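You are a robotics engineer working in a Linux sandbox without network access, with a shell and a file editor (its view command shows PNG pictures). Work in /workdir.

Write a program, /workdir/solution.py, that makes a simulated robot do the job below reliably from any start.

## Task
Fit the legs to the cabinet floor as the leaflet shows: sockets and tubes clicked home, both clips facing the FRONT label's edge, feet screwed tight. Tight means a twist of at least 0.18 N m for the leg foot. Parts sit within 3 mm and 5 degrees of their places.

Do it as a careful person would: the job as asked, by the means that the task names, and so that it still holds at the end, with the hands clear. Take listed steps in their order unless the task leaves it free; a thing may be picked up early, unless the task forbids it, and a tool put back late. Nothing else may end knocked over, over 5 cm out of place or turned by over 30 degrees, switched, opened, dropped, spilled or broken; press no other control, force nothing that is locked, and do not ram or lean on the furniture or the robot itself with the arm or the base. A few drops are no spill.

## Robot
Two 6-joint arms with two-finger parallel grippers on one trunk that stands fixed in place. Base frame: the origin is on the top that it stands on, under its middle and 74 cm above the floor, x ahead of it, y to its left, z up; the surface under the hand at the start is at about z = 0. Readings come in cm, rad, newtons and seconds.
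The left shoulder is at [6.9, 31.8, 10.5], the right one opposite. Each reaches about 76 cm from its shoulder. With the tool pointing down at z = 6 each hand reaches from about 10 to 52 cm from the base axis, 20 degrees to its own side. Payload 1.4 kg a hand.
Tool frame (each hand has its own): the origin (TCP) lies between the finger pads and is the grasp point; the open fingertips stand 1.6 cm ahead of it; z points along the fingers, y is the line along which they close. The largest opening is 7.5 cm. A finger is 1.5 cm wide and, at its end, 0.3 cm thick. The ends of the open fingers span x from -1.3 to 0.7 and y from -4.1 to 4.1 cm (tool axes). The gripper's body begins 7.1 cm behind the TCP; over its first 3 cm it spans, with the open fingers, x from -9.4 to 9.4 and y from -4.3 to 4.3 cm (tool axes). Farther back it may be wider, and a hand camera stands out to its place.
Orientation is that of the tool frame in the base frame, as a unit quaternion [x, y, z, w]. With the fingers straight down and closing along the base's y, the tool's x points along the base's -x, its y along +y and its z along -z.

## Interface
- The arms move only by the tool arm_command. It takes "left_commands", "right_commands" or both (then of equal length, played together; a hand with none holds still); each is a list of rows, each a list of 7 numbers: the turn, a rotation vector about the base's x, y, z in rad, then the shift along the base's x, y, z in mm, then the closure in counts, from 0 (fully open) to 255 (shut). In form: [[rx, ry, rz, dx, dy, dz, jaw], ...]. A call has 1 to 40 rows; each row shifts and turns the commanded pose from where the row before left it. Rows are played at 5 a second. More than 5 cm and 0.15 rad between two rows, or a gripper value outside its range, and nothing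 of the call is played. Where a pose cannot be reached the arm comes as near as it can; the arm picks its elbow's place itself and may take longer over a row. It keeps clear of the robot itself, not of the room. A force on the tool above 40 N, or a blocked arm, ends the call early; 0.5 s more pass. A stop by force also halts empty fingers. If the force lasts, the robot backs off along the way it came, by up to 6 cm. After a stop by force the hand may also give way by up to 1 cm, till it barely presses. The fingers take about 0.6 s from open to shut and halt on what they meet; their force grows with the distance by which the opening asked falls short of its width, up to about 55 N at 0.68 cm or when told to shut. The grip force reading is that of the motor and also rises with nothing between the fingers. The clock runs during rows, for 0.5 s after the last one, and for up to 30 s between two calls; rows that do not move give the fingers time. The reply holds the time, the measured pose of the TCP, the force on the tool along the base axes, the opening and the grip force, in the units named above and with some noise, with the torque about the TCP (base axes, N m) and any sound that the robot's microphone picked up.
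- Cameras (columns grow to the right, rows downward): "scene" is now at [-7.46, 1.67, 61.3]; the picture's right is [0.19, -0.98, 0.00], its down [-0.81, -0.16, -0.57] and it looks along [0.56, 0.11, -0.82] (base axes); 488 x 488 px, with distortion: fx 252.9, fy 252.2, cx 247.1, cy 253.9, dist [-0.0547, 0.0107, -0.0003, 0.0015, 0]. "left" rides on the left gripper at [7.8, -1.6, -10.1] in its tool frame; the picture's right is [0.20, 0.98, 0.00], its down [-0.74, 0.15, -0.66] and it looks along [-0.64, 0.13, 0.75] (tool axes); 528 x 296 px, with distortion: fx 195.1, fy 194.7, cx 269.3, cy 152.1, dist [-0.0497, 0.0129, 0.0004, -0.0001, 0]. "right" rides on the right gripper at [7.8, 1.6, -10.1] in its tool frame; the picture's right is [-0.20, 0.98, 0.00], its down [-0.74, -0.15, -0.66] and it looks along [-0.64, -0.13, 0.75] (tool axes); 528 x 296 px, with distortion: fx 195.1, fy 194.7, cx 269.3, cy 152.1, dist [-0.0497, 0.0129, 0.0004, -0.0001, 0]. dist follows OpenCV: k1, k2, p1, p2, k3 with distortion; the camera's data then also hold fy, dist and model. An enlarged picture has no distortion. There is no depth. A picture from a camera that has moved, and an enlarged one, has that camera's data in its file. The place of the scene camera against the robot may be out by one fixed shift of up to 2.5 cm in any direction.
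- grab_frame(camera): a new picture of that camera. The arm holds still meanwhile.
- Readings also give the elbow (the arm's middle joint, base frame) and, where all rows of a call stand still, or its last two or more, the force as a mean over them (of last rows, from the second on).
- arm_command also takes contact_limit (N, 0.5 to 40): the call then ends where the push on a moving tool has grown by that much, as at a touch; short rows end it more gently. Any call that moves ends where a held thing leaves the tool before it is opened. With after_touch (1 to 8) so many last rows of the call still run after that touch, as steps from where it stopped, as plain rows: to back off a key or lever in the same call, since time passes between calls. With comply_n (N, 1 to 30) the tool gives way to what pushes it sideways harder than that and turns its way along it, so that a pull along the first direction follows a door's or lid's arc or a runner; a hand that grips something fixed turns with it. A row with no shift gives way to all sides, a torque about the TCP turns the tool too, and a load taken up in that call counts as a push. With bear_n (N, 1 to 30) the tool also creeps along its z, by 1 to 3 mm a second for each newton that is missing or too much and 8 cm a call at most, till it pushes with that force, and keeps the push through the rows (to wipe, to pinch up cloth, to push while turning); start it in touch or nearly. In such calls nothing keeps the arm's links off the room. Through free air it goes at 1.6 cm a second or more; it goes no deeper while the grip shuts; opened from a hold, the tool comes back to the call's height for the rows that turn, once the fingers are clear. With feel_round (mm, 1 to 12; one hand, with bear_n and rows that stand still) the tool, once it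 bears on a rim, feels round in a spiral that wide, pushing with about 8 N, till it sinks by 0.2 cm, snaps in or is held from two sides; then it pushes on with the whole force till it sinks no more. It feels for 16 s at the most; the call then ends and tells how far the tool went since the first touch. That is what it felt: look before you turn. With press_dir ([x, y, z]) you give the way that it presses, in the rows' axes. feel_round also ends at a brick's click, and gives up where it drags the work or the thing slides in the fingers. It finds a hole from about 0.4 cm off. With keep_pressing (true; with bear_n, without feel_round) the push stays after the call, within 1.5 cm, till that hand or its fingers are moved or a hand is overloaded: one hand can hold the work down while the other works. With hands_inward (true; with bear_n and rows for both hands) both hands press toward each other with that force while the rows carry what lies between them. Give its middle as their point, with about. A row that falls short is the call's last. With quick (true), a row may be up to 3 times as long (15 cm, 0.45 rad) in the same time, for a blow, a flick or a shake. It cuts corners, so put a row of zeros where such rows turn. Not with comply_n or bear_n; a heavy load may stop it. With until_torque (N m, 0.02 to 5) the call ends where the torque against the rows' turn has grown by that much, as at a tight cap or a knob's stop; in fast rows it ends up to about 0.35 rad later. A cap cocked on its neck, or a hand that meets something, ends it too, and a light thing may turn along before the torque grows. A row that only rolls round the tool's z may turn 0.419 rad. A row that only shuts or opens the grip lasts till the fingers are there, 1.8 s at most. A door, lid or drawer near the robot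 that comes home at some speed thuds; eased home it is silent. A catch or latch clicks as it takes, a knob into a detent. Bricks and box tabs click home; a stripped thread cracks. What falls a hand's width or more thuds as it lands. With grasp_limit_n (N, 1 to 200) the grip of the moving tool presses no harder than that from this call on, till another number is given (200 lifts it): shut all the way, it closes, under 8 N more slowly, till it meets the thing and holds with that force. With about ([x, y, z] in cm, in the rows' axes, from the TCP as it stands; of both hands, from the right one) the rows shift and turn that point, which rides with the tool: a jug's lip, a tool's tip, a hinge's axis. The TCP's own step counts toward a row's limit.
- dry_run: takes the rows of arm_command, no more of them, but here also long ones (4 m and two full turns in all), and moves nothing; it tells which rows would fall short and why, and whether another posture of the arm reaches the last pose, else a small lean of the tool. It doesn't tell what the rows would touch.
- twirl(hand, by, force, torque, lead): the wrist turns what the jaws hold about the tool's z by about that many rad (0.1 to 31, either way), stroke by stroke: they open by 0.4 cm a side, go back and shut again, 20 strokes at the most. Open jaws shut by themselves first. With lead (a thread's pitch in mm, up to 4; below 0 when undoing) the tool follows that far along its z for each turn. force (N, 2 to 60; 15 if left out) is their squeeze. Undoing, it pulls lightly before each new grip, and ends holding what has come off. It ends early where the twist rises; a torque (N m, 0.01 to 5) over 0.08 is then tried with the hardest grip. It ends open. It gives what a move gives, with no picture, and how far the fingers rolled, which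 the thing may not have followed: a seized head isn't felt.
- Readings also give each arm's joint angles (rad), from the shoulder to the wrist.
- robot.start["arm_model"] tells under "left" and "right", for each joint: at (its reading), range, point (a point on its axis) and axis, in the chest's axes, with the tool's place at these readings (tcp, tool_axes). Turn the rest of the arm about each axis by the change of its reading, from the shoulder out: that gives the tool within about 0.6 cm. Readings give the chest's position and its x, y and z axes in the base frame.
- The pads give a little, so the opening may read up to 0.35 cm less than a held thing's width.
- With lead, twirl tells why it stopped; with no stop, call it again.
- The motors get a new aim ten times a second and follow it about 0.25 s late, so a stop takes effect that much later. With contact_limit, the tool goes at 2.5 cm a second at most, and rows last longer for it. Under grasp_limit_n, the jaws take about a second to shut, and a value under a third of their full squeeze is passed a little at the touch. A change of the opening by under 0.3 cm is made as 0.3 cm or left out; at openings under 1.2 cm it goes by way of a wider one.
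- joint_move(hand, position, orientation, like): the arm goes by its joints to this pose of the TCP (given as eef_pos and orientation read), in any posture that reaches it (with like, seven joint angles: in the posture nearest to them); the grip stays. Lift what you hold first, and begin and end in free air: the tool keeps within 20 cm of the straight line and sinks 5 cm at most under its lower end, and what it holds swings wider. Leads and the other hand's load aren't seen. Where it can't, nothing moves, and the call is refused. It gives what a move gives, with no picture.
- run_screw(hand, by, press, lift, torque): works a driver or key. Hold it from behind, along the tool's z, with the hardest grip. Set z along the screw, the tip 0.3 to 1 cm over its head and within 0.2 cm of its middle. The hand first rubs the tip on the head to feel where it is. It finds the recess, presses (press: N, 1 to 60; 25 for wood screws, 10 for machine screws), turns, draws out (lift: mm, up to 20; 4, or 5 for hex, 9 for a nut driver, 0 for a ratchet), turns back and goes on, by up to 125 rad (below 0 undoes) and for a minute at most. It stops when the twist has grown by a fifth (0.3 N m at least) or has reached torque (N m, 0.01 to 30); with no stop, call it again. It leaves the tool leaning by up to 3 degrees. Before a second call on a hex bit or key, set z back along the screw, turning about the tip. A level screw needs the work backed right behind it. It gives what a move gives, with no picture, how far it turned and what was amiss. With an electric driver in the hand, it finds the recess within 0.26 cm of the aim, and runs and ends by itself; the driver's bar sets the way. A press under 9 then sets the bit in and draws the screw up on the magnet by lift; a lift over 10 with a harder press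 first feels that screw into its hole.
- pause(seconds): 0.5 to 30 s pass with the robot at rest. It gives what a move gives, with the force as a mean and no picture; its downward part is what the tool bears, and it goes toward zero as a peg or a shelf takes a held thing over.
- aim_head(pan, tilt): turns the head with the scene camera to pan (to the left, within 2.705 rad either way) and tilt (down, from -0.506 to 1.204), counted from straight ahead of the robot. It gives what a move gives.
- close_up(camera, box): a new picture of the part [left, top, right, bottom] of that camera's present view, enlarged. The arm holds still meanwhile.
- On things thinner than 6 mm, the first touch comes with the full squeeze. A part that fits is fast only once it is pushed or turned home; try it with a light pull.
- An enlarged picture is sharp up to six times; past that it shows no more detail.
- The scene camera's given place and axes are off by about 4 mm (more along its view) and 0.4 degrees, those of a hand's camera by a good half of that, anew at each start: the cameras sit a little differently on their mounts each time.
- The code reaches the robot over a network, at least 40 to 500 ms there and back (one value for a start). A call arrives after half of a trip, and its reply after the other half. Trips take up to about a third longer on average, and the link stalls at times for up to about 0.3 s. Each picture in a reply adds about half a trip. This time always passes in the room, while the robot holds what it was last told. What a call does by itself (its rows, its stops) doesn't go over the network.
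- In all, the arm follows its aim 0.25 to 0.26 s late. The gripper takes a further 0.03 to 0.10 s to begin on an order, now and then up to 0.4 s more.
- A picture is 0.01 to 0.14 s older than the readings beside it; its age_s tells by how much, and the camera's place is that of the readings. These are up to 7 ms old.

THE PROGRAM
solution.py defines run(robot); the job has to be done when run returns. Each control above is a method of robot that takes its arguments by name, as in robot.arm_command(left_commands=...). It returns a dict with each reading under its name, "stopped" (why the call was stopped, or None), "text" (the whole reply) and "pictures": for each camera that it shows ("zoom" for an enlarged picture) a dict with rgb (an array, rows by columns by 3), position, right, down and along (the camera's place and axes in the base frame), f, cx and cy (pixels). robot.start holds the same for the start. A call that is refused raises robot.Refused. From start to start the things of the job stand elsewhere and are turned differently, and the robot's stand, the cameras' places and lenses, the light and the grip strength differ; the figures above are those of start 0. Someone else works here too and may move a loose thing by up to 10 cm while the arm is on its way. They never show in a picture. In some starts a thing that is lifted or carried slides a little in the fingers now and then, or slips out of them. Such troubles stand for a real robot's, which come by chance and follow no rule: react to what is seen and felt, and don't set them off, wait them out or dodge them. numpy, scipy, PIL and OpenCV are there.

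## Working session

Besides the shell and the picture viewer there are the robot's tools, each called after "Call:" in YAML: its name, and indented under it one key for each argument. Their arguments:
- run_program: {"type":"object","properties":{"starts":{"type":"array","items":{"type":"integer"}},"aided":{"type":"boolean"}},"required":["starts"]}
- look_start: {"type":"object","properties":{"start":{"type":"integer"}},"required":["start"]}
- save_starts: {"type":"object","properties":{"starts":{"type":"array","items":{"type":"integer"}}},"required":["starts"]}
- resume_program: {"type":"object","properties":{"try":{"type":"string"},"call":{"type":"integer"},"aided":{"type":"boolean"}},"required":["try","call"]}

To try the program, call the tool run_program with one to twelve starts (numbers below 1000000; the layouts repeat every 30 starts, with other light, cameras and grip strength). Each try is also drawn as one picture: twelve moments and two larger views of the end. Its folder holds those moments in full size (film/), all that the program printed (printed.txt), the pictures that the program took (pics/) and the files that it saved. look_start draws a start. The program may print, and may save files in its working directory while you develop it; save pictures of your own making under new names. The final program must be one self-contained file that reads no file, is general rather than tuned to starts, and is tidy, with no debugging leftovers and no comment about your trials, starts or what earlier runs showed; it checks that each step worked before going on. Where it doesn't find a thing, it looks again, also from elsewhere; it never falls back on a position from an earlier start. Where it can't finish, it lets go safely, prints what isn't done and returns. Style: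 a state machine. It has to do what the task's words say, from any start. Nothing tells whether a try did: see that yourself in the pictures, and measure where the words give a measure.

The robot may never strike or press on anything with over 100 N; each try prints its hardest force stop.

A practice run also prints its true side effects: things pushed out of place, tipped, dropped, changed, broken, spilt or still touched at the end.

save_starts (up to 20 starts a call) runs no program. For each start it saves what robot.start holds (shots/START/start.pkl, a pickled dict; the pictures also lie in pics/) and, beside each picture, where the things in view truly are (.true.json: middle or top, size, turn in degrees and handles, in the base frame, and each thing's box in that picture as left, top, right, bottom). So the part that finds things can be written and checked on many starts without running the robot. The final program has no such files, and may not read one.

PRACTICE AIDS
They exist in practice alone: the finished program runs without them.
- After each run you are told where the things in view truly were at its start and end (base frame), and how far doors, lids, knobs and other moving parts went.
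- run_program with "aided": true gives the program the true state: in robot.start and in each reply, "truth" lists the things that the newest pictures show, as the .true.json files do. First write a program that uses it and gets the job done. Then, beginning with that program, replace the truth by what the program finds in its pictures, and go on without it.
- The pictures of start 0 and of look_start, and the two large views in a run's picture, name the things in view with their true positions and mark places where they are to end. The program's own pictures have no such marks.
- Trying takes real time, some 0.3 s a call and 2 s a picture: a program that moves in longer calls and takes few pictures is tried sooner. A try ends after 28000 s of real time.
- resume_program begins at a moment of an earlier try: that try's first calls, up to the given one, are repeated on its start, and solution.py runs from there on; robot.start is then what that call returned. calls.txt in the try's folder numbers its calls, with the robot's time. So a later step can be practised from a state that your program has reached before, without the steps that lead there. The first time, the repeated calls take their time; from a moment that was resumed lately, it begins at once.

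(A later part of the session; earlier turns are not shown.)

```bash
cd /workdir && cat src/f_arm.py src/g_calib.py
```

```text
# ---------------------------------------------------------------- driving the arms

JOINT_STIFFNESS = np.array([80.0, 80, 80, 10, 10, 10])
JOINT_DRAG, MOST_LAG = np.array([5, 19, 15, 14, 11, 13]) * 1e-3, 0.06
RAISED_ANGLES, STOWED_ANGLES = np.array([[0, -0.4, 1.5, 0.8, 0, 0], [0, -0.8, 1.3, 0.4, 0, 0]])
FULL_OPENING, FULL_GRIP = 7.5, 200


class Link:
    """The robot, with its newest readings and the sounds that it has heard."""

    def __init__(self, robot):
        self.robot, self.readings, self.sounds = robot, dict(robot.start), []

    def call(self, control, **arguments):
        try:
            reply = getattr(self.robot, control)(**arguments)
        except self.robot.Refused as refusal:
            raise Trouble(f"{control} was refused: {refusal}") from refusal
        self.readings.update(reply)
        self.sounds += [line for line in reply["text"].splitlines() if line.startswith("heard")]
        return reply

    def picture(self, camera, box=None):
        if box is None:
            return View(self.call("grab_frame", camera=camera)["pictures"][camera])
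        return View(self.call("close_up", camera=camera, box=[float(b) for b in box])["pictures"]["zoom"])

    def heard_snap(self):
        return any("snap" in sound or "click" in sound for sound in self.sounds)


def eased(count):
    """Shares of a way for so many rows, slow at both ends."""
    speed = np.minimum(np.minimum(np.arange(count) + 0.7, np.arange(count)[::-1] + 0.5), 2.5)
    return np.cumsum(speed) / speed.sum()


class Arm:
    """One arm with soft, sticky joints. Its angles and poses are the true ones: the readings plus learnt offsets."""

    def __init__(self, link, side):
        self.link, self.side = link, side
        start = link.robot.start
        self.kin = Kinematics(start["arm_model"][side], start["chest position"])
        self.rest_angles = np.array([1.05 * np.sign(self.kin.base[1]), 0.1, 1.1, 1.25, 0, 0])
        self.offsets, self.mount, self.mount_error = np.zeros(6), Pose(), Pose()
        self.drag = np.array([-JOINT_DRAG, JOINT_DRAG])
        self.jaw = 255 * max(0.0, 1 - self.width / FULL_OPENING)
        self.aim, self.mishaps = None, []

    def read(self, name):
        return self.link.readings[f"{self.side}_{name}"]

    @property
    def motor_angles(self):
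        return self.kin.from_reading(self.read("joint angles"))

    @property
    def angles(self):
        return self.motor_angles + self.offsets

    @property
    def pose(self):
        return self.kin.forward(self.angles)

    @property
    def width(self):
        return self.read("width")

    def is_near(self, q):
        return np.abs(self.angles - q).max() < 0.2

    def misgivings(self, tools):
        """For each tool pose, about how often a step has failed in a pose like it."""
        count = np.zeros(len(tools.p))
        for mishap in self.mishaps:
            aside = np.linalg.norm((tools.p - mishap.p)[:, :2], axis=1)
            turned = np.linalg.norm(tools.R - mishap.R, axis=(1, 2))
            count += np.exp(-(aside / 3) ** 2 - (turned / 0.4) ** 2)
        return count

    def solve(self, R, p):
        """Joint angles for poses, and the room that is left to their limits."""
        return self.kin.inverse(R, p, self.offsets)

    def angles_for(self, pose, lean=0.08):
        """Joint angles for a pose; the tool leans outward by up to so much where it does not reach otherwise."""
        across = np.cross(unit((pose.p - self.kin.base) * [1, 1, 0]), UP)
        leans = np.linspace(0, lean, 17)
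        q, room = self.solve(turn_about(across, leans) @ pose.R, np.tile(pose.p, (len(leans), 1)))
        if room.max() < -0.02:
            raise Trouble(f"the {self.side} hand cannot reach {pose.p.round(1)}")
        return q[np.argmax(room >= min(0.01, room.max()))]

    def move_joints(self, q):
        pose = self.kin.forward(q)
        reply = self.link.call("joint_move", hand=self.side, position=pose.p.tolist(), like=self.kin.to_reading(q),
                               orientation=Rotation.from_matrix(pose.R).as_quat().tolist())
        self.aim = None if reply["stopped"] else q
        return reply

    def swing(self, *postures):
        """Goes by the joints from posture to posture, where straight rows would turn the arm round."""
        for q in postures:
            self.move_joints(q)
        self.play([self.known_aim()])
        if not self.is_near(postures[-1]):
            raise Trouble(f"the {self.side} arm did not reach its posture")

    def known_aim(self):
        """The motor angles that the arm is told to hold. After a stop they are set anew, to where it is."""
        if self.aim is None:
            here = np.clip(self.motor_angles, self.kin.low + 0.005, self.kin.high - 0.005)
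            self.move_joints(here)
            self.aim = here
        return self.aim

    def play(self, aims, jaws=None, **options):
        """Sends motor angles, one set for each row, and returns the last reply."""
        rows, last, longest = [], self.kin.forward(self.known_aim()), 3 if options.get("quick") else 1
        for aim, jaw in zip(aims, [self.jaw] * len(aims) if jaws is None else jaws):
            self.aim, self.jaw = np.clip(aim, self.kin.low + 0.002, self.kin.high - 0.002), jaw
            pose = self.kin.forward(self.aim)
            step = np.r_[rotvec(pose.R @ last.R.T), 10 * (pose.p - last.p)]
            pieces = max(1, math.ceil(max(np.linalg.norm(step[:3]) / 0.147, np.linalg.norm(step[3:]) / 49) / longest))
            rows += [[*(step / pieces).tolist(), float(round(jaw))]] * pieces
            last = pose
        for first in range(0, len(rows), 40):
            reply = self.link.call("arm_command", **{f"{self.side}_commands": rows[first:first + 40]}, **options)
            if reply["stopped"] or "out of reach" in reply["text"]:
                self.aim = None
                break
        return reply

    def aims_along(self, path):
        """Motor aims that lead each joint by its drag, so that the arm truly follows the path.
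        In a single step, a joint that has lagged by more than that keeps its longer lead."""
        lead, aims = self.known_aim() - self.motor_angles, []
        lagged = np.clip(lead, -3 * JOINT_DRAG, 3 * JOINT_DRAG) * (len(path) == 1)
        drag = np.minimum(self.drag[0], lagged), np.maximum(self.drag[1], lagged)
        for step, q in zip(np.diff(np.vstack([self.angles, path]), axis=0), path):
            lead = np.clip(np.clip(lead, *drag) + 14 * step, *drag)
            aims.append(q - self.offsets + lead)
        return aims

    def follow(self, path, opening=None, **options):
        """Takes the arm along a path of joint angles through free air."""
        before, aims = self.angles, self.aims_along(path)
        if opening is not None:
            self.jaw = jaw_for(opening)
        reply = self.play(aims + aims[-1:], **options)
        if reply["stopped"] or not self.is_near(path[-1]):
            self.aim = None
            raise Trouble(f"the {self.side} arm was stopped: {reply['stopped'] or 'something is in its way'}")
        if self.aim is None or len(path) > 1 and np.abs(self.aim - self.motor_angles).max() > MOST_LAG:
            self.aim = None
        else:
            ending = np.vstack([before, path])[-4:]
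            self.learn_drag(ending[-1] - ending[0], before)

    def learn_drag(self, last_way, before):
        lag = self.aim - self.motor_angles
        for joint in np.nonzero((np.abs(last_way) > 0.004) & (np.abs(self.angles - before) > 0.003))[0]:
            side, usual = int(last_way[joint] > 0), JOINT_DRAG[joint] * np.sign(last_way[joint])
            seen = np.clip(lag[joint], usual - JOINT_DRAG[joint] * 0.7, usual + JOINT_DRAG[joint] * 0.7)
            self.drag[side, joint] += 0.25 * (seen - self.drag[side, joint])

    def straight_path(self, *goals, step=2.0):
        """Joint angles, one set for each row, along straight lines from the tool's pose through the goals."""
        path = []
        for start, goal in zip([self.pose, *goals], goals):
            length = max(np.linalg.norm(goal.p - start.p) / step, np.linalg.norm(rotvec(goal.R @ start.R.T)) / 0.12)
            path += [self.angles_for(start.toward(goal, share), 0.25) for share in eased(math.ceil(length + 1.2))]
        return path

    def go_straight(self, *goals, step=2.0):
        self.follow(self.straight_path(*goals, step=step))

    def rows_through(self, corners, step=4.2):
        """Joint angles, one set for each row, along straight joint moves from corner to corner."""
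        fine = np.vstack([np.linspace(a, b, 8, endpoint=False) for a, b in zip(corners, corners[1:])] + [corners[-1]])
        tools = self.kin.forward(fine)
        turns = np.linalg.norm(rotvec(tools.R[1:] @ tools.R[:-1].swapaxes(1, 2)), axis=1)
        rows = np.r_[0, np.cumsum(np.maximum(np.linalg.norm(np.diff(tools.p, axis=0), axis=1) / step, turns / 0.135) + 1e-6)]
        at = eased(math.ceil(rows[-1] + 2.2)) * rows[-1]
        return np.array([np.interp(at, rows, joint) for joint in fine.T]).T

    def settle(self, goal, within, tries=4):
        """Nudges the sticky joints till the tool is at the goal, and returns how far off it is."""
        target = self.angles_for(goal)
        for _ in range(tries):
            if np.linalg.norm(goal.p - self.pose.p) < within and np.abs(target - self.angles).max() < 0.02:
                break
            self.step_to(goal)
        return np.linalg.norm(goal.p - self.pose.p)

    def step_to(self, goal):
        """Makes one small step to the goal, with as few of the joints moved as will do."""
        error = self.angles_for(goal) - self.angles
        weighted = self.kin.jacobian(self.angles) * np.array([1, 1, 1, 6, 6, 6])[:, None]
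        step, free = np.zeros(6), np.abs(error) > min(0.002, np.abs(error).max() / 2)
        step[free] = np.linalg.lstsq(weighted[:, free], weighted @ error, rcond=None)[0]
        self.follow([self.angles + step])

    def strain(self, push, twist=0.0):
        """How far the aims must lie beyond the joints to push down (N) and to twist clockwise (N m)."""
        return -self.kin.jacobian(self.angles)[[2, 5]].T @ [push / 100, twist] / JOINT_STIFFNESS

    def bear(self, path, push, **options):
        """Follows a path in touch with something, pushing down on it."""
        strain = self.strain(push)
        aims = [aim + strain for aim in self.aims_along(path)]
        return self.play(aims + aims[-1:], **options)

    def exert(self, q, push, twist=0.0):
        aim = q - self.offsets + self.strain(push, twist)
        return self.play([(self.known_aim() + aim) / 2, aim, aim])

    def set_opening(self, width, rows=1, **options):
        return self.play([self.known_aim()] * rows, np.linspace(self.jaw, jaw_for(width), rows + 1)[1:], **options)

    def grip(self, width, force=FULL_GRIP):
        self.set_opening(0, grasp_limit_n=force)
        if not self.holds(width):
            raise Trouble(f"the {self.side} hand closed to {self.width} cm, not to {width} cm")

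    def holds(self, width):
        return self.jaw > 250 and abs(self.width - width + 0.05) < 0.45


def jaw_for(opening):
    return 255 * float(np.clip(1 - opening / FULL_OPENING, 0, 1))

# ---------------------------------------------------------------- calibration

BOARD_SLACK = [5.0, 5.0, 0.1]
HEAD_SLACK = [1.2, 1.2, 1.2, 0, 0, 0, 0.3, 0.3, 0.5, 0.006, 0.006, 0.006]
ARM_SLACK = [0.011, 0.011, 0.011, 0.032, 0.032, 0.032, 0.25, 0.25, 0.3, 0.006, 0.006, 0.006]
SIGHTING_NOISE = np.array([0.06, 0.06, 0.06, 0.003, 0.003, 0.003])


class Calibration:
    """Finds the joints' offsets, the cameras' true places and the board's place from sightings of the board."""

    def __init__(self, eyes, board_guess):
        self.eyes, self.sightings = eyes, []
        self.guess = np.r_[board_guess.p[:2], board_guess.yaw]
        self.slack = np.array(BOARD_SLACK + HEAD_SLACK + ARM_SLACK * 2)
        self.state = np.zeros(len(self.slack))

    def unpack(self, state):
        values = state * self.slack
        x, y, yaw = self.guess + values[:3]
        return upright([x, y, BOARD_TOP], yaw), dict(zip(("scene", *HANDS), values[3:].reshape(3, 2, 6)))

    @property
    def board(self):
        return self.unpack(self.state)[0]

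    def add(self, camera, view, screens=()):
        """Takes in a picture, if it shows the board clearly."""
        view, arm = self.eyes.placed(camera, view), self.eyes.arms.get(camera)
        fit = Fit([view], [Body(BOARD, self.board)], view.pose, [1, 1, 1, 0.08, 0.08, 0.08], screens)
        fit.search(40, [[0, 0, 0, 0, 0, roll] for roll in np.arange(-0.12, 0.121, 0.03)], count=4)
        if fit.match < 0.65 or fit.count < 60:
            return False
        weights = np.linalg.cholesky(np.linalg.inv(fit.spread + np.diag(SIGHTING_NOISE ** 2))).T
        self.sightings.append((camera, arm.motor_angles if arm else view.told, view.pose.inv() @ fit.motion @ self.board, weights))
        self.solve()
        return True

    def residuals(self, state):
        (board, errors), terms = self.unpack(state), [state]
        for camera, told, board_in_camera, weights in self.sightings:
            (offsets, mount_error), arm = errors[camera], self.eyes.arms.get(camera)
            carrier = arm.kin.forward(told + offsets) @ arm.mount if arm else told.shifted(offsets[:3])
            error = board_in_camera @ board.inv() @ carrier @ small_motion(mount_error)
            term = weights @ np.r_[error.p, rotvec(error.R)]
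            terms.append(term / (1 + term @ term / 30) ** 0.25)
        return np.concatenate(terms)

    def solve(self):
        self.state = least_squares(self.residuals, self.state, ftol=1e-3).x
        for camera, (offsets, mount_error) in self.unpack(self.state)[1].items():
            if camera == "scene":
                self.eyes.head_shift, self.eyes.head_error = offsets[:3], small_motion(mount_error)
            else:
                self.eyes.arms[camera].offsets, self.eyes.arms[camera].mount_error = offsets, small_motion(mount_error)
```

```bash
cd /workdir && cat src/h_find.py src/j_eyes.py
```

```text
# ---------------------------------------------------------------- finding things in pictures

WORK_AREA = np.array([[-6.0, -95.0], [74.0, 95.0]])
MAP_SCALE = 3.0
PART_SCALE = 8.0
LEAST_SCORE, GOOD_MATCH = 0.48, 0.62


def resized(view, factor):
    rgb = cv2.resize(view.rgb, None, fx=factor, fy=factor, interpolation=cv2.INTER_AREA if factor < 1 else cv2.INTER_CUBIC)
    (f, fy), (cx, cy) = view.focal * factor, (view.centre + 0.5) * factor - 0.5
    right, down, along = view.pose.R.T
    return View(dict(rgb=rgb, right=right, down=down, along=along, position=view.pose.p, f=f, fy=fy, cx=cx, cy=cy, dist=view.dist))


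def map_of(views, level):
    """The work area at one level as if seen from far above, pieced together from the views."""
    (near, right), (far, left) = WORK_AREA
    xs, ys = np.arange(far, near, -1 / MAP_SCALE), np.arange(left, right, -1 / MAP_SCALE)
    points = grid(xs, ys, [level]).reshape(len(xs), -1, 3)
    best = np.argmax([unit(points - view.pose.p) @ view.pose.axis for view in views], 0)
    rgb = np.choose(best[..., None], [view.sample(view.rgb, view.project(points)) for view in views])
    return View(dict(rgb=rgb, right=-LEFT, down=-AHEAD, along=-UP, position=UP * (level + 1e4), f=1e4 * MAP_SCALE,
                     cx=left * MAP_SCALE, cy=far * MAP_SCALE))


def flat_slack(shift, yaw, height=0.0, tilt=0.0):
    return [shift, shift, height, tilt, tilt, yaw]


def guess_board(chart):
    """The board's rough pose, from its yellow face and the blue FRONT label on it."""
    warmth, greenness, _ = np.moveaxis(chart.colours - chart.wood, 2, 0)
    patches, count = ndimage.label(ndimage.binary_opening(warmth + 1.5 * greenness > 0.35, iterations=2))
    label, guesses = grid(*np.linspace(*FRONT_LABEL, 8).T, [0]), []
    for patch in 1 + np.nonzero(np.bincount(patches.ravel())[1:] > 450 * MAP_SCALE ** 2)[0]:
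        outline = chart.on_level(np.argwhere(patches == patch)[:, ::-1], BOARD_TOP)
        middle, sides, angle = cv2.minAreaRect(outline[:, :2].astype(np.float32))
        if np.abs(np.sort(sides) - (26, 40)).max() < 5:
            yaw = math.radians(angle + 90 * (sides[0] > sides[1]))
            guesses += [upright([*middle, BOARD_TOP], yaw + flip) for flip in (0, np.pi)]
    blueness = [np.mean(chart.sample(warmth, chart.project(guess(label))) < -0.75) for guess in guesses]
    return guesses[np.argmax(blueness)] if guesses and max(blueness) > 0.15 else None


def best_placed(view, shape, poses, reach, slack, screens=(), count=4, allowed=lambda pose: True):
    """Tries the shape near each of the poses and returns the allowed pose that matches best, with its match."""
    starts = []
    for pose in poses:
        fit = Fit([view], [Body(shape, pose)], pose, slack, screens)
        starts += [(score, fit.motion_of(state) @ pose) for score, state in fit.starts(view, reach, 2)]
    starts = [pose for _, pose in sorted(starts, key=lambda start: -start[0]) if allowed(pose)]
    fits = [Fit([view], [Body(shape, pose)], pose, slack, screens).refine() for pose in starts[:count]]
    ends = [(fit.motion @ fit.frame, fit.match) for fit in fits if fit.count > 50]
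    return max((end for end in ends if allowed(end[0])), key=lambda end: end[1], default=(None, 0.0))


def find_holder(views, world):
    """The block with four holes, which is not to be mistaken for a drawing on the leaflet."""
    def in_the_open(pose):
        return unhidden(views[0].pose.p, pose.p[None], [Body(LEAFLET, world.leaflet)])[0]

    poses = [upright([*WORK_AREA.mean(0), HOLDER_TOP], yaw) for yaw in np.radians(np.arange(0, 90, 5))]
    pose, match = best_placed(map_of(views, HOLDER_TOP), HOLDER, poses, WORK_AREA[1, 1] * MAP_SCALE, flat_slack(200, 0.05),
                              count=6, allowed=in_the_open)
    return pose if match > 0.35 else world.holder


def find_propped(view, part, screens):
    """The pose and the match of a part that may lean on something, or lie on top of it, near where it was seen."""
    def lowest(pose):
        return pose(part.shape.corners)[:, 2].min()

    ticks, poses = np.arange(-0.75, 0.76, 0.15), []
    leans = grid(ticks, ticks, [0] if part.kind.round else ticks)
    for R in part.pose.R @ turn(leans[np.linalg.norm(leans, axis=1) < (0.76 if part.kind.round else 0.5)]):
        for flip, level in grid([0, np.pi] if part.kind.round and part.kind.has_yaw(part.pose) else [0], [0, BOARD_TOP]):
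            pose = Pose(turn_about(UP, flip) @ R) @ Pose(None, -part.shape.middle)
            poses.append(pose.shifted(view.on_level(view.project(part.middle), level - lowest(pose))))
    return best_placed(view, part.shape, poses, 2.5 * view.scale_at(part.middle), [1, 1, 1, 0.15, 0.15, 0.15], screens,
                       count=10, allowed=lambda pose: -1.2 < lowest(pose) < BOARD_TOP + 1.5)


def find_leaflet(view, board):
    poses = [upright([x, board.p[1] + y, 0], yaw) for x, y, yaw in grid([42, 52, 62], [-15, -5, 5, 15], np.arange(-0.21, 0.22, 0.07))]
    pose, match = best_placed(view, LEAFLET, poses, 9 * view.scale_at(poses[0].p), flat_slack(30, 0.05))
    return pose if match > 0.5 else None


class PartFinder:
    """Explains the patches of a picture that are grey, not wooden, by parts in their resting postures."""

    def __init__(self, view, world, screens, known, around, area=WORK_AREA):
        factor = PART_SCALE / view.scale_at(around)
        self.view = resized(view, min(factor, 1.5))
        self.world, self.screens = world, list(screens)
        warmth, greenness, brightness = np.moveaxis(self.view.colours, 2, 0)
        self.tone = brightness / self.view.wood[2]
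        self.grey = (warmth < self.view.wood[0] - 0.19) & (warmth > -0.3) & (np.abs(greenness) < 0.25)
        self.hidden = np.zeros_like(self.grey)
        for screen in self.screens:
            if screen.shape not in (BOARD, HOLDER):
                self.hidden |= screen.silhouette(self.view, 4)
        printed = Body(BOARD_PRINT, world.board).silhouette(self.view) & ~self.on_board_face()
        self.open = self.grey & ~self.hidden & ~printed & ~self.wide_patches()
        ground = self.ground(3.0)[..., :2]
        self.searched = ((ground > area[0]) & (ground < area[1])).all(2)
        for part in known:
            self.claim(part)

    def ground(self, level):
        width, height = self.view.size
        return self.view.on_level(grid(np.arange(height), np.arange(width))[:, ::-1], level).reshape(height, width, 3)

    def on_board_face(self):
        x, y, _ = np.moveaxis(self.world.board.inv()(self.ground(BOARD_TOP)), 2, 0)
        return (np.abs(x) < 12.7) & (np.abs(y) < 19.7) & ((np.abs(y) > 5.8) | (x > 4.3) | (np.abs(x + 4.65) < 4.35))

    def wide_patches(self):
        """Pale areas that are too wide for a part."""
        disc = cv2.getStructuringElement(cv2.MORPH_ELLIPSE, (int(7 * PART_SCALE) | 1,) * 2)
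        pale = (self.grey & (self.tone > 1.1)).astype(np.uint8)
        return ndimage.binary_dilation(cv2.morphologyEx(pale, cv2.MORPH_OPEN, disc), iterations=4) & (self.tone > 1.0)

    def claim(self, part):
        covered = part.silhouette(self.view)
        self.screens.append(part)
        self.hidden |= covered
        self.open &= ~ndimage.binary_dilation(covered, iterations=4)

    def find(self, kinds, limit=25, least=LEAST_SCORE):
        found = []
        for _ in range(limit):
            density = cv2.GaussianBlur(self.open.astype(np.float32), (0, 0), 1.1 * PART_SCALE) * self.searched
            row, column = np.unravel_index(np.argmax(density), density.shape)
            if density[row, column] < 0.42:
                break
            part = self.explain(np.array([column, row]), kinds, least)
            if part:
                found.append(part)
                self.claim(part)
            self.open &= np.hypot(*(np.indices(density.shape) - np.array([row, column])[:, None, None])) > 1.5 * PART_SCALE
        return found

    def explain(self, seed, kinds, least):
        """The part that best accounts for the patch round this pixel, if any does."""
        near = tuple(slice(max(0, c - 8), c + 9) for c in seed[::-1])
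        tones = self.tone[near][self.open[near]]
        kinds = [kind for kind in kinds if kind.likeness(tones).mean() > 0.15] if len(tones) else []
        best = None
        for rank in range(3):
            for part in [part for kind in kinds for part in self.starts(kind, kind.postures[rank], seed)]:
                self.polish(part)
                part.score -= 0.03 * rank
                if part.score > (best.score if best else least):
                    best = part
            if best and best.score > 0.72:
                break
        return best

    def starts(self, kind, posture, seed):
        """Where near the seed the kind's edges match best in this posture, and where they do when it is turned round."""
        height = posture(kind.shape.middle)[2]
        level = self.world.level(self.view.on_level(seed, height + BOARD_TOP))
        spot = self.view.on_level(seed, height + level) - UP * height
        reach = int(0.8 * kind.shape.radius * self.view.scale_at(spot))
        starts = []
        for yaw in np.arange(0, 6.2, np.pi / 14) if kind.has_yaw(posture) else [0.0]:
            part = Part(kind, upright(spot, yaw) @ posture)
            points, directions = seen_edges(self.view, [part], gap=3.0)
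            if len(points) >= 25:
                scores = shift_scores(self.view, *edge_pixels(self.view, points, directions), reach, 1.5)
                scores += 0.3 * self.fill_scores(part, reach) - 0.3
                row, column = np.unravel_index(np.argmax(scores), scores.shape)
                pixel = seed + np.array([column, row]) - reach
                base = self.view.on_level(pixel, height + self.world.level(self.view.on_level(pixel, height + level))) - UP * height
                starts.append((scores[row, column], yaw, Part(kind, upright(base, yaw) @ posture)))
        starts = sorted((start for start in starts if start[0] > 0.07), key=lambda start: -start[0])
        turned = [start for start in starts if abs(wrap(start[1] - starts[0][1])) > 2.5]
        return [start[2] for start in starts[:2] + turned[:1]]

    def fill_scores(self, part, reach):
        """How much of the part's outline is filled with unexplained grey, for each shift of up to reach pixels each way."""
        covered = part.silhouette(self.view).astype(np.float32)
        left, top, width, height = cv2.boundingRect(covered.astype(np.uint8))
        filled = np.pad(self.open + 0.7 * self.hidden, reach, constant_values=0.7).astype(np.float32)
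        filled = filled[top:top + height + 2 * reach, left:left + width + 2 * reach]
        return cv2.matchTemplate(filled, covered[top:top + height, left:left + width], cv2.TM_CCORR) / covered.sum()

    def polish(self, part):
        """Fits the part closely and scores it by its edges and by how much of its outline has its colour."""
        slack = flat_slack(1.5, 0.2 if part.kind.has_yaw(part.pose) else 0, 0.25)
        fit = Fit([self.view], [part], Pose(None, part.middle), slack, self.screens).refine((7, 5, 3, 2))
        part.pose = fit.motion @ part.pose
        covered = part.silhouette(self.view, 1)
        inside = ndimage.binary_erosion(covered, iterations=2) & ~self.hidden
        whole = len(part.shape.edges(part.pose.inv()(self.view.pose.p), 0.3)[0])
        shown = len(seen_edges(self.view, [part], self.screens, 0.3 * self.view.scale_at(part.middle))[0])
        crowded = any(screen.gap(part.corners).min() < -1.3 for screen in self.screens)
        if crowded or shown < 0.45 * whole or inside.sum() < 20 or part.middle[0] > WORK_AREA[1, 0] - 6:
            return
        colour = part.kind.likeness(np.median(self.tone[inside])) * self.grey[inside].mean() ** 2
        part.score = colour * fit.match * min(1.0, shown / whole + 0.15)


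def find_parts(tiles, world, screens):
    """The parts on a survey's tiles, each a spot and a view. A tile first answers for the area nearest to its spot;
    what is missing then is sought on the whole tiles."""
    spots, parts = np.array([spot[:2] for spot, _ in tiles]), []
    for overlap in (1, 20):
        for spot, view in tiles:
            halfway, offset = (spots + spot[:2]) / 2, spots - spot[:2]
            area = (np.where(offset < -1, halfway - overlap, WORK_AREA[0]).max(0),
                    np.where(offset > 1, halfway + overlap, WORK_AREA[1]).min(0))
            known = [part for part in parts if part.score > GOOD_MATCH]
            kinds = KINDS if overlap == 1 else world.missing(known)
            if kinds:
                parts = merged(world, parts + PartFinder(view, world, screens, known, spot, area).find(kinds))
    return parts


def merged(world, parts):
    """The best of the sightings of each part, and no more parts than are still needed."""
    kept = []
    for part in sorted(parts, key=lambda part: -part.score):
        rivals = kept + [other for other in world.dismissed if other.kind is part.kind and other.score + 0.08 > part.score]
        if part.kind in world.missing(kept) and all(other.gap(part.middle[None])[0] > 0.8 for other in rivals):
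            kept.append(part)
    return kept

# ---------------------------------------------------------------- looking

LOCAL_SLACK = [0.6, 0.6, 0.6, 0.02, 0.02, 0.02]


class Eyes:
    """The three cameras. What a hand's camera finds is given in that arm's own reckoning of where it is."""

    def __init__(self, link, arms, world):
        self.link, self.arms, self.world = link, arms, world
        self.head_shift, self.head_error = np.zeros(3), Pose()
        self.wide = {camera: link.picture(camera) for camera in ("scene", *HANDS)}
        for side, arm in arms.items():
            told = Pose(Rotation.from_quat(arm.read("orientation")).as_matrix(), arm.read("eef_pos"))
            arm.mount = told.inv() @ self.wide[side].told

    def placed(self, camera, view):
        arm = self.arms.get(camera)
        view.pose = arm.pose @ arm.mount @ arm.mount_error if arm else view.told.shifted(self.head_shift) @ self.head_error
        return view

    def look(self, camera):
        self.wide[camera] = self.placed(camera, self.link.picture(camera))
        return self.wide[camera]

    def zoom(self, camera, point, radius):
        wide = self.placed(camera, self.wide[camera])
        half = min(radius * wide.scale_at(point), wide.size.min() / 2 - 1)
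        middle = np.clip(wide.project(point), half, wide.size - half)
        return self.placed(camera, self.link.picture(camera, [*(middle - half), *(middle + half)]))

    def face(self, point):
        """Turns the head toward a point and takes a picture."""
        x, y, z = point - self.wide["scene"].told.p * [1, 0, 1]
        self.link.call("aim_head", pan=math.atan2(y, x), tilt=min(1.2, math.atan2(-z, math.hypot(x, y))))
        return self.look("scene")

    def fingers(self, arm, margin=0.3):
        return Body(gripper_shape(arm.width, margin), arm.pose)

    def robot_bodies(self):
        return POLE + [body for arm in self.arms.values()
                       for body in (*arm_base(arm.kin), *arm_links(arm.kin, arm.angles), self.fingers(arm))]

    def screens(self, arm, point, without=None):
        """The fingers, and what stands near enough to the point to hide it from the hand's camera."""
        near = [body for body in self.world.bodies(without) if np.linalg.norm(body.middle - point) < 22 and body.shape.radius < 8]
        return [self.fingers(arm), *near]

    def part(self, arm, part, without=None):
        """Where a part that is expected under the hand is, and how well it matches."""
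        view, screens = self.zoom(arm.side, part.middle, part.shape.radius + 2.5), self.screens(arm, part.middle, without or part)
        has_yaw = part.kind.has_yaw(part.pose)
        fit = Fit([view], [part], Pose(None, part.middle), flat_slack(1.5, 0.4 * has_yaw, 0.5, 0.015), screens)
        yaws = np.arange(-0.63, 0.64, 0.09) if has_yaw else [0]
        fit.search(2 * view.scale_at(part.middle), [[0, 0, 0, 0, 0, yaw] for yaw in yaws], count=6 if has_yaw else 3)
        match = fit.match * (fit.count > 50)
        if match < GOOD_MATCH:
            pose, propped_match = find_propped(view, part, screens)
            if propped_match > max(GOOD_MATCH, match + 0.1):
                return pose, propped_match
        return fit.motion @ part.pose, match

    def parts(self, arm, kinds, around, without=None):
        """The parts in the hand's whole picture that are not known yet. Each likely patch is looked at closely."""
        world, view, found = self.world, self.look(arm.side), []
        screens = world.assembly() + world.furniture() + self.robot_bodies()
        known = [part for part in world.parts if part is not without]
        for patch in PartFinder(view, world, screens, known, around).find(kinds, 10, least=0.25):
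            if np.linalg.norm(patch.middle - view.pose.p) < 50:
                close, area = self.zoom(arm.side, patch.middle, 8), patch.middle[:2] + [[-4], [4]]
                for part in PartFinder(close, world, screens, known + found, patch.middle, area).find(kinds, 3, least=0.25):
                    if part.score < LEAST_SCORE:
                        part.pose, match = self.part(arm, part, without)
                        part.score = LEAST_SCORE * (match > GOOD_MATCH)
                    found += [part] * bool(part.score)
        return found

    def held(self, arm, kind, hold):
        """The held part's pose in the tool's frame."""
        part = Body(kind.shape, arm.pose @ hold)
        view, fingers = self.zoom(arm.side, part.middle, kind.shape.radius + 1.2), [self.fingers(arm, 0.15)]
        scale, skew = view.scale_at(part.middle), 0.03 if kind.round else 0.06
        fit = Fit([view], [part], arm.pose, [0.5, 0.3, 0.5, skew, 0.08, skew], fingers).search(0.7 * scale)
        if fit.match < 0.75:
            slid = Fit([view], [part], arm.pose, [1.5, 0.3, 1.5, skew, 0.3, 3 * skew], fingers)
            slid.search(2.2 * scale, [[0, 0, 0, 0, lean, 0] for lean in np.arange(-0.6, 0.61, 0.075)], count=8, reaches=(12, 8, 5, 3, 2))
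            fit = slid if slid.match > fit.match + 0.04 else fit
        if fit.match < 0.4:
            raise Trouble(f"the {kind.name} in the {arm.side} hand cannot be made out")
        return arm.pose.inv() @ fit.motion @ part.pose

    def site(self, arm, point, screens=(), without=None):
        """The motion that takes the board and its legs to where the hand sees them, or None."""
        views = [self.look(arm.side), self.zoom(arm.side, point, 6.5)]
        screens, bodies = [self.fingers(arm, 0.4), *screens, *self.world.parts], self.world.assembly(without)
        if without:
            screens.append(Body(without.kind.shape, self.world.board @ without.pose))
        for far in (False, True):
            fit = Fit(views, bodies, Pose(None, point), flat_slack(4, 0.15, 0.6, 0.02) if far else LOCAL_SLACK, screens)
            if far:
                fit.search(70, [[0, 0, 0, 0, 0, yaw] for yaw in np.arange(-0.2, 0.21, 0.04)], count=5, reaches=(12, 8, 5, 3, 2))
            else:
                fit.scan(1.35)
            board, *legs = [body.moved(fit.motion) for body in bodies]
            outline = Fit(views, [board], board.pose, np.zeros(6), screens + legs).refine((3,))
            if fit.count > 60 and fit.match > 0.48 and (outline.match > 0.62 or outline.count < 25):
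                return fit.motion
        return None

    def seated(self, view, seat, site, screens):
        """How high over its home a seat's part is seen, how far it is turned, and how well it matches."""
        kind, home, best = seat.kind, site @ self.world.board @ seat.home, (0.0, 0.0, 0.0)
        screens = [body.moved(site) for body in self.world.assembly(seat)] + list(screens)
        for height, yaw in grid(np.unique([0, kind.loose / 2, kind.loose]), [0] if kind.round else [0, -0.2, 0.2, -0.45, 0.45]):
            fit = Fit([view], [Body(kind.shape, home)], home, [0.06, 0.06, 1.0, 0.01, 0.01, 0.5 * (not kind.round)], screens)
            fit.state = np.array([0, 0, height, 0, 0, yaw])
            fit.refine((10, 6, 4, 3, 2))
            best = max(best, (fit.match * (fit.count > 25), fit.state[2], fit.state[5]))
        return best[1], best[2], best[0]
```

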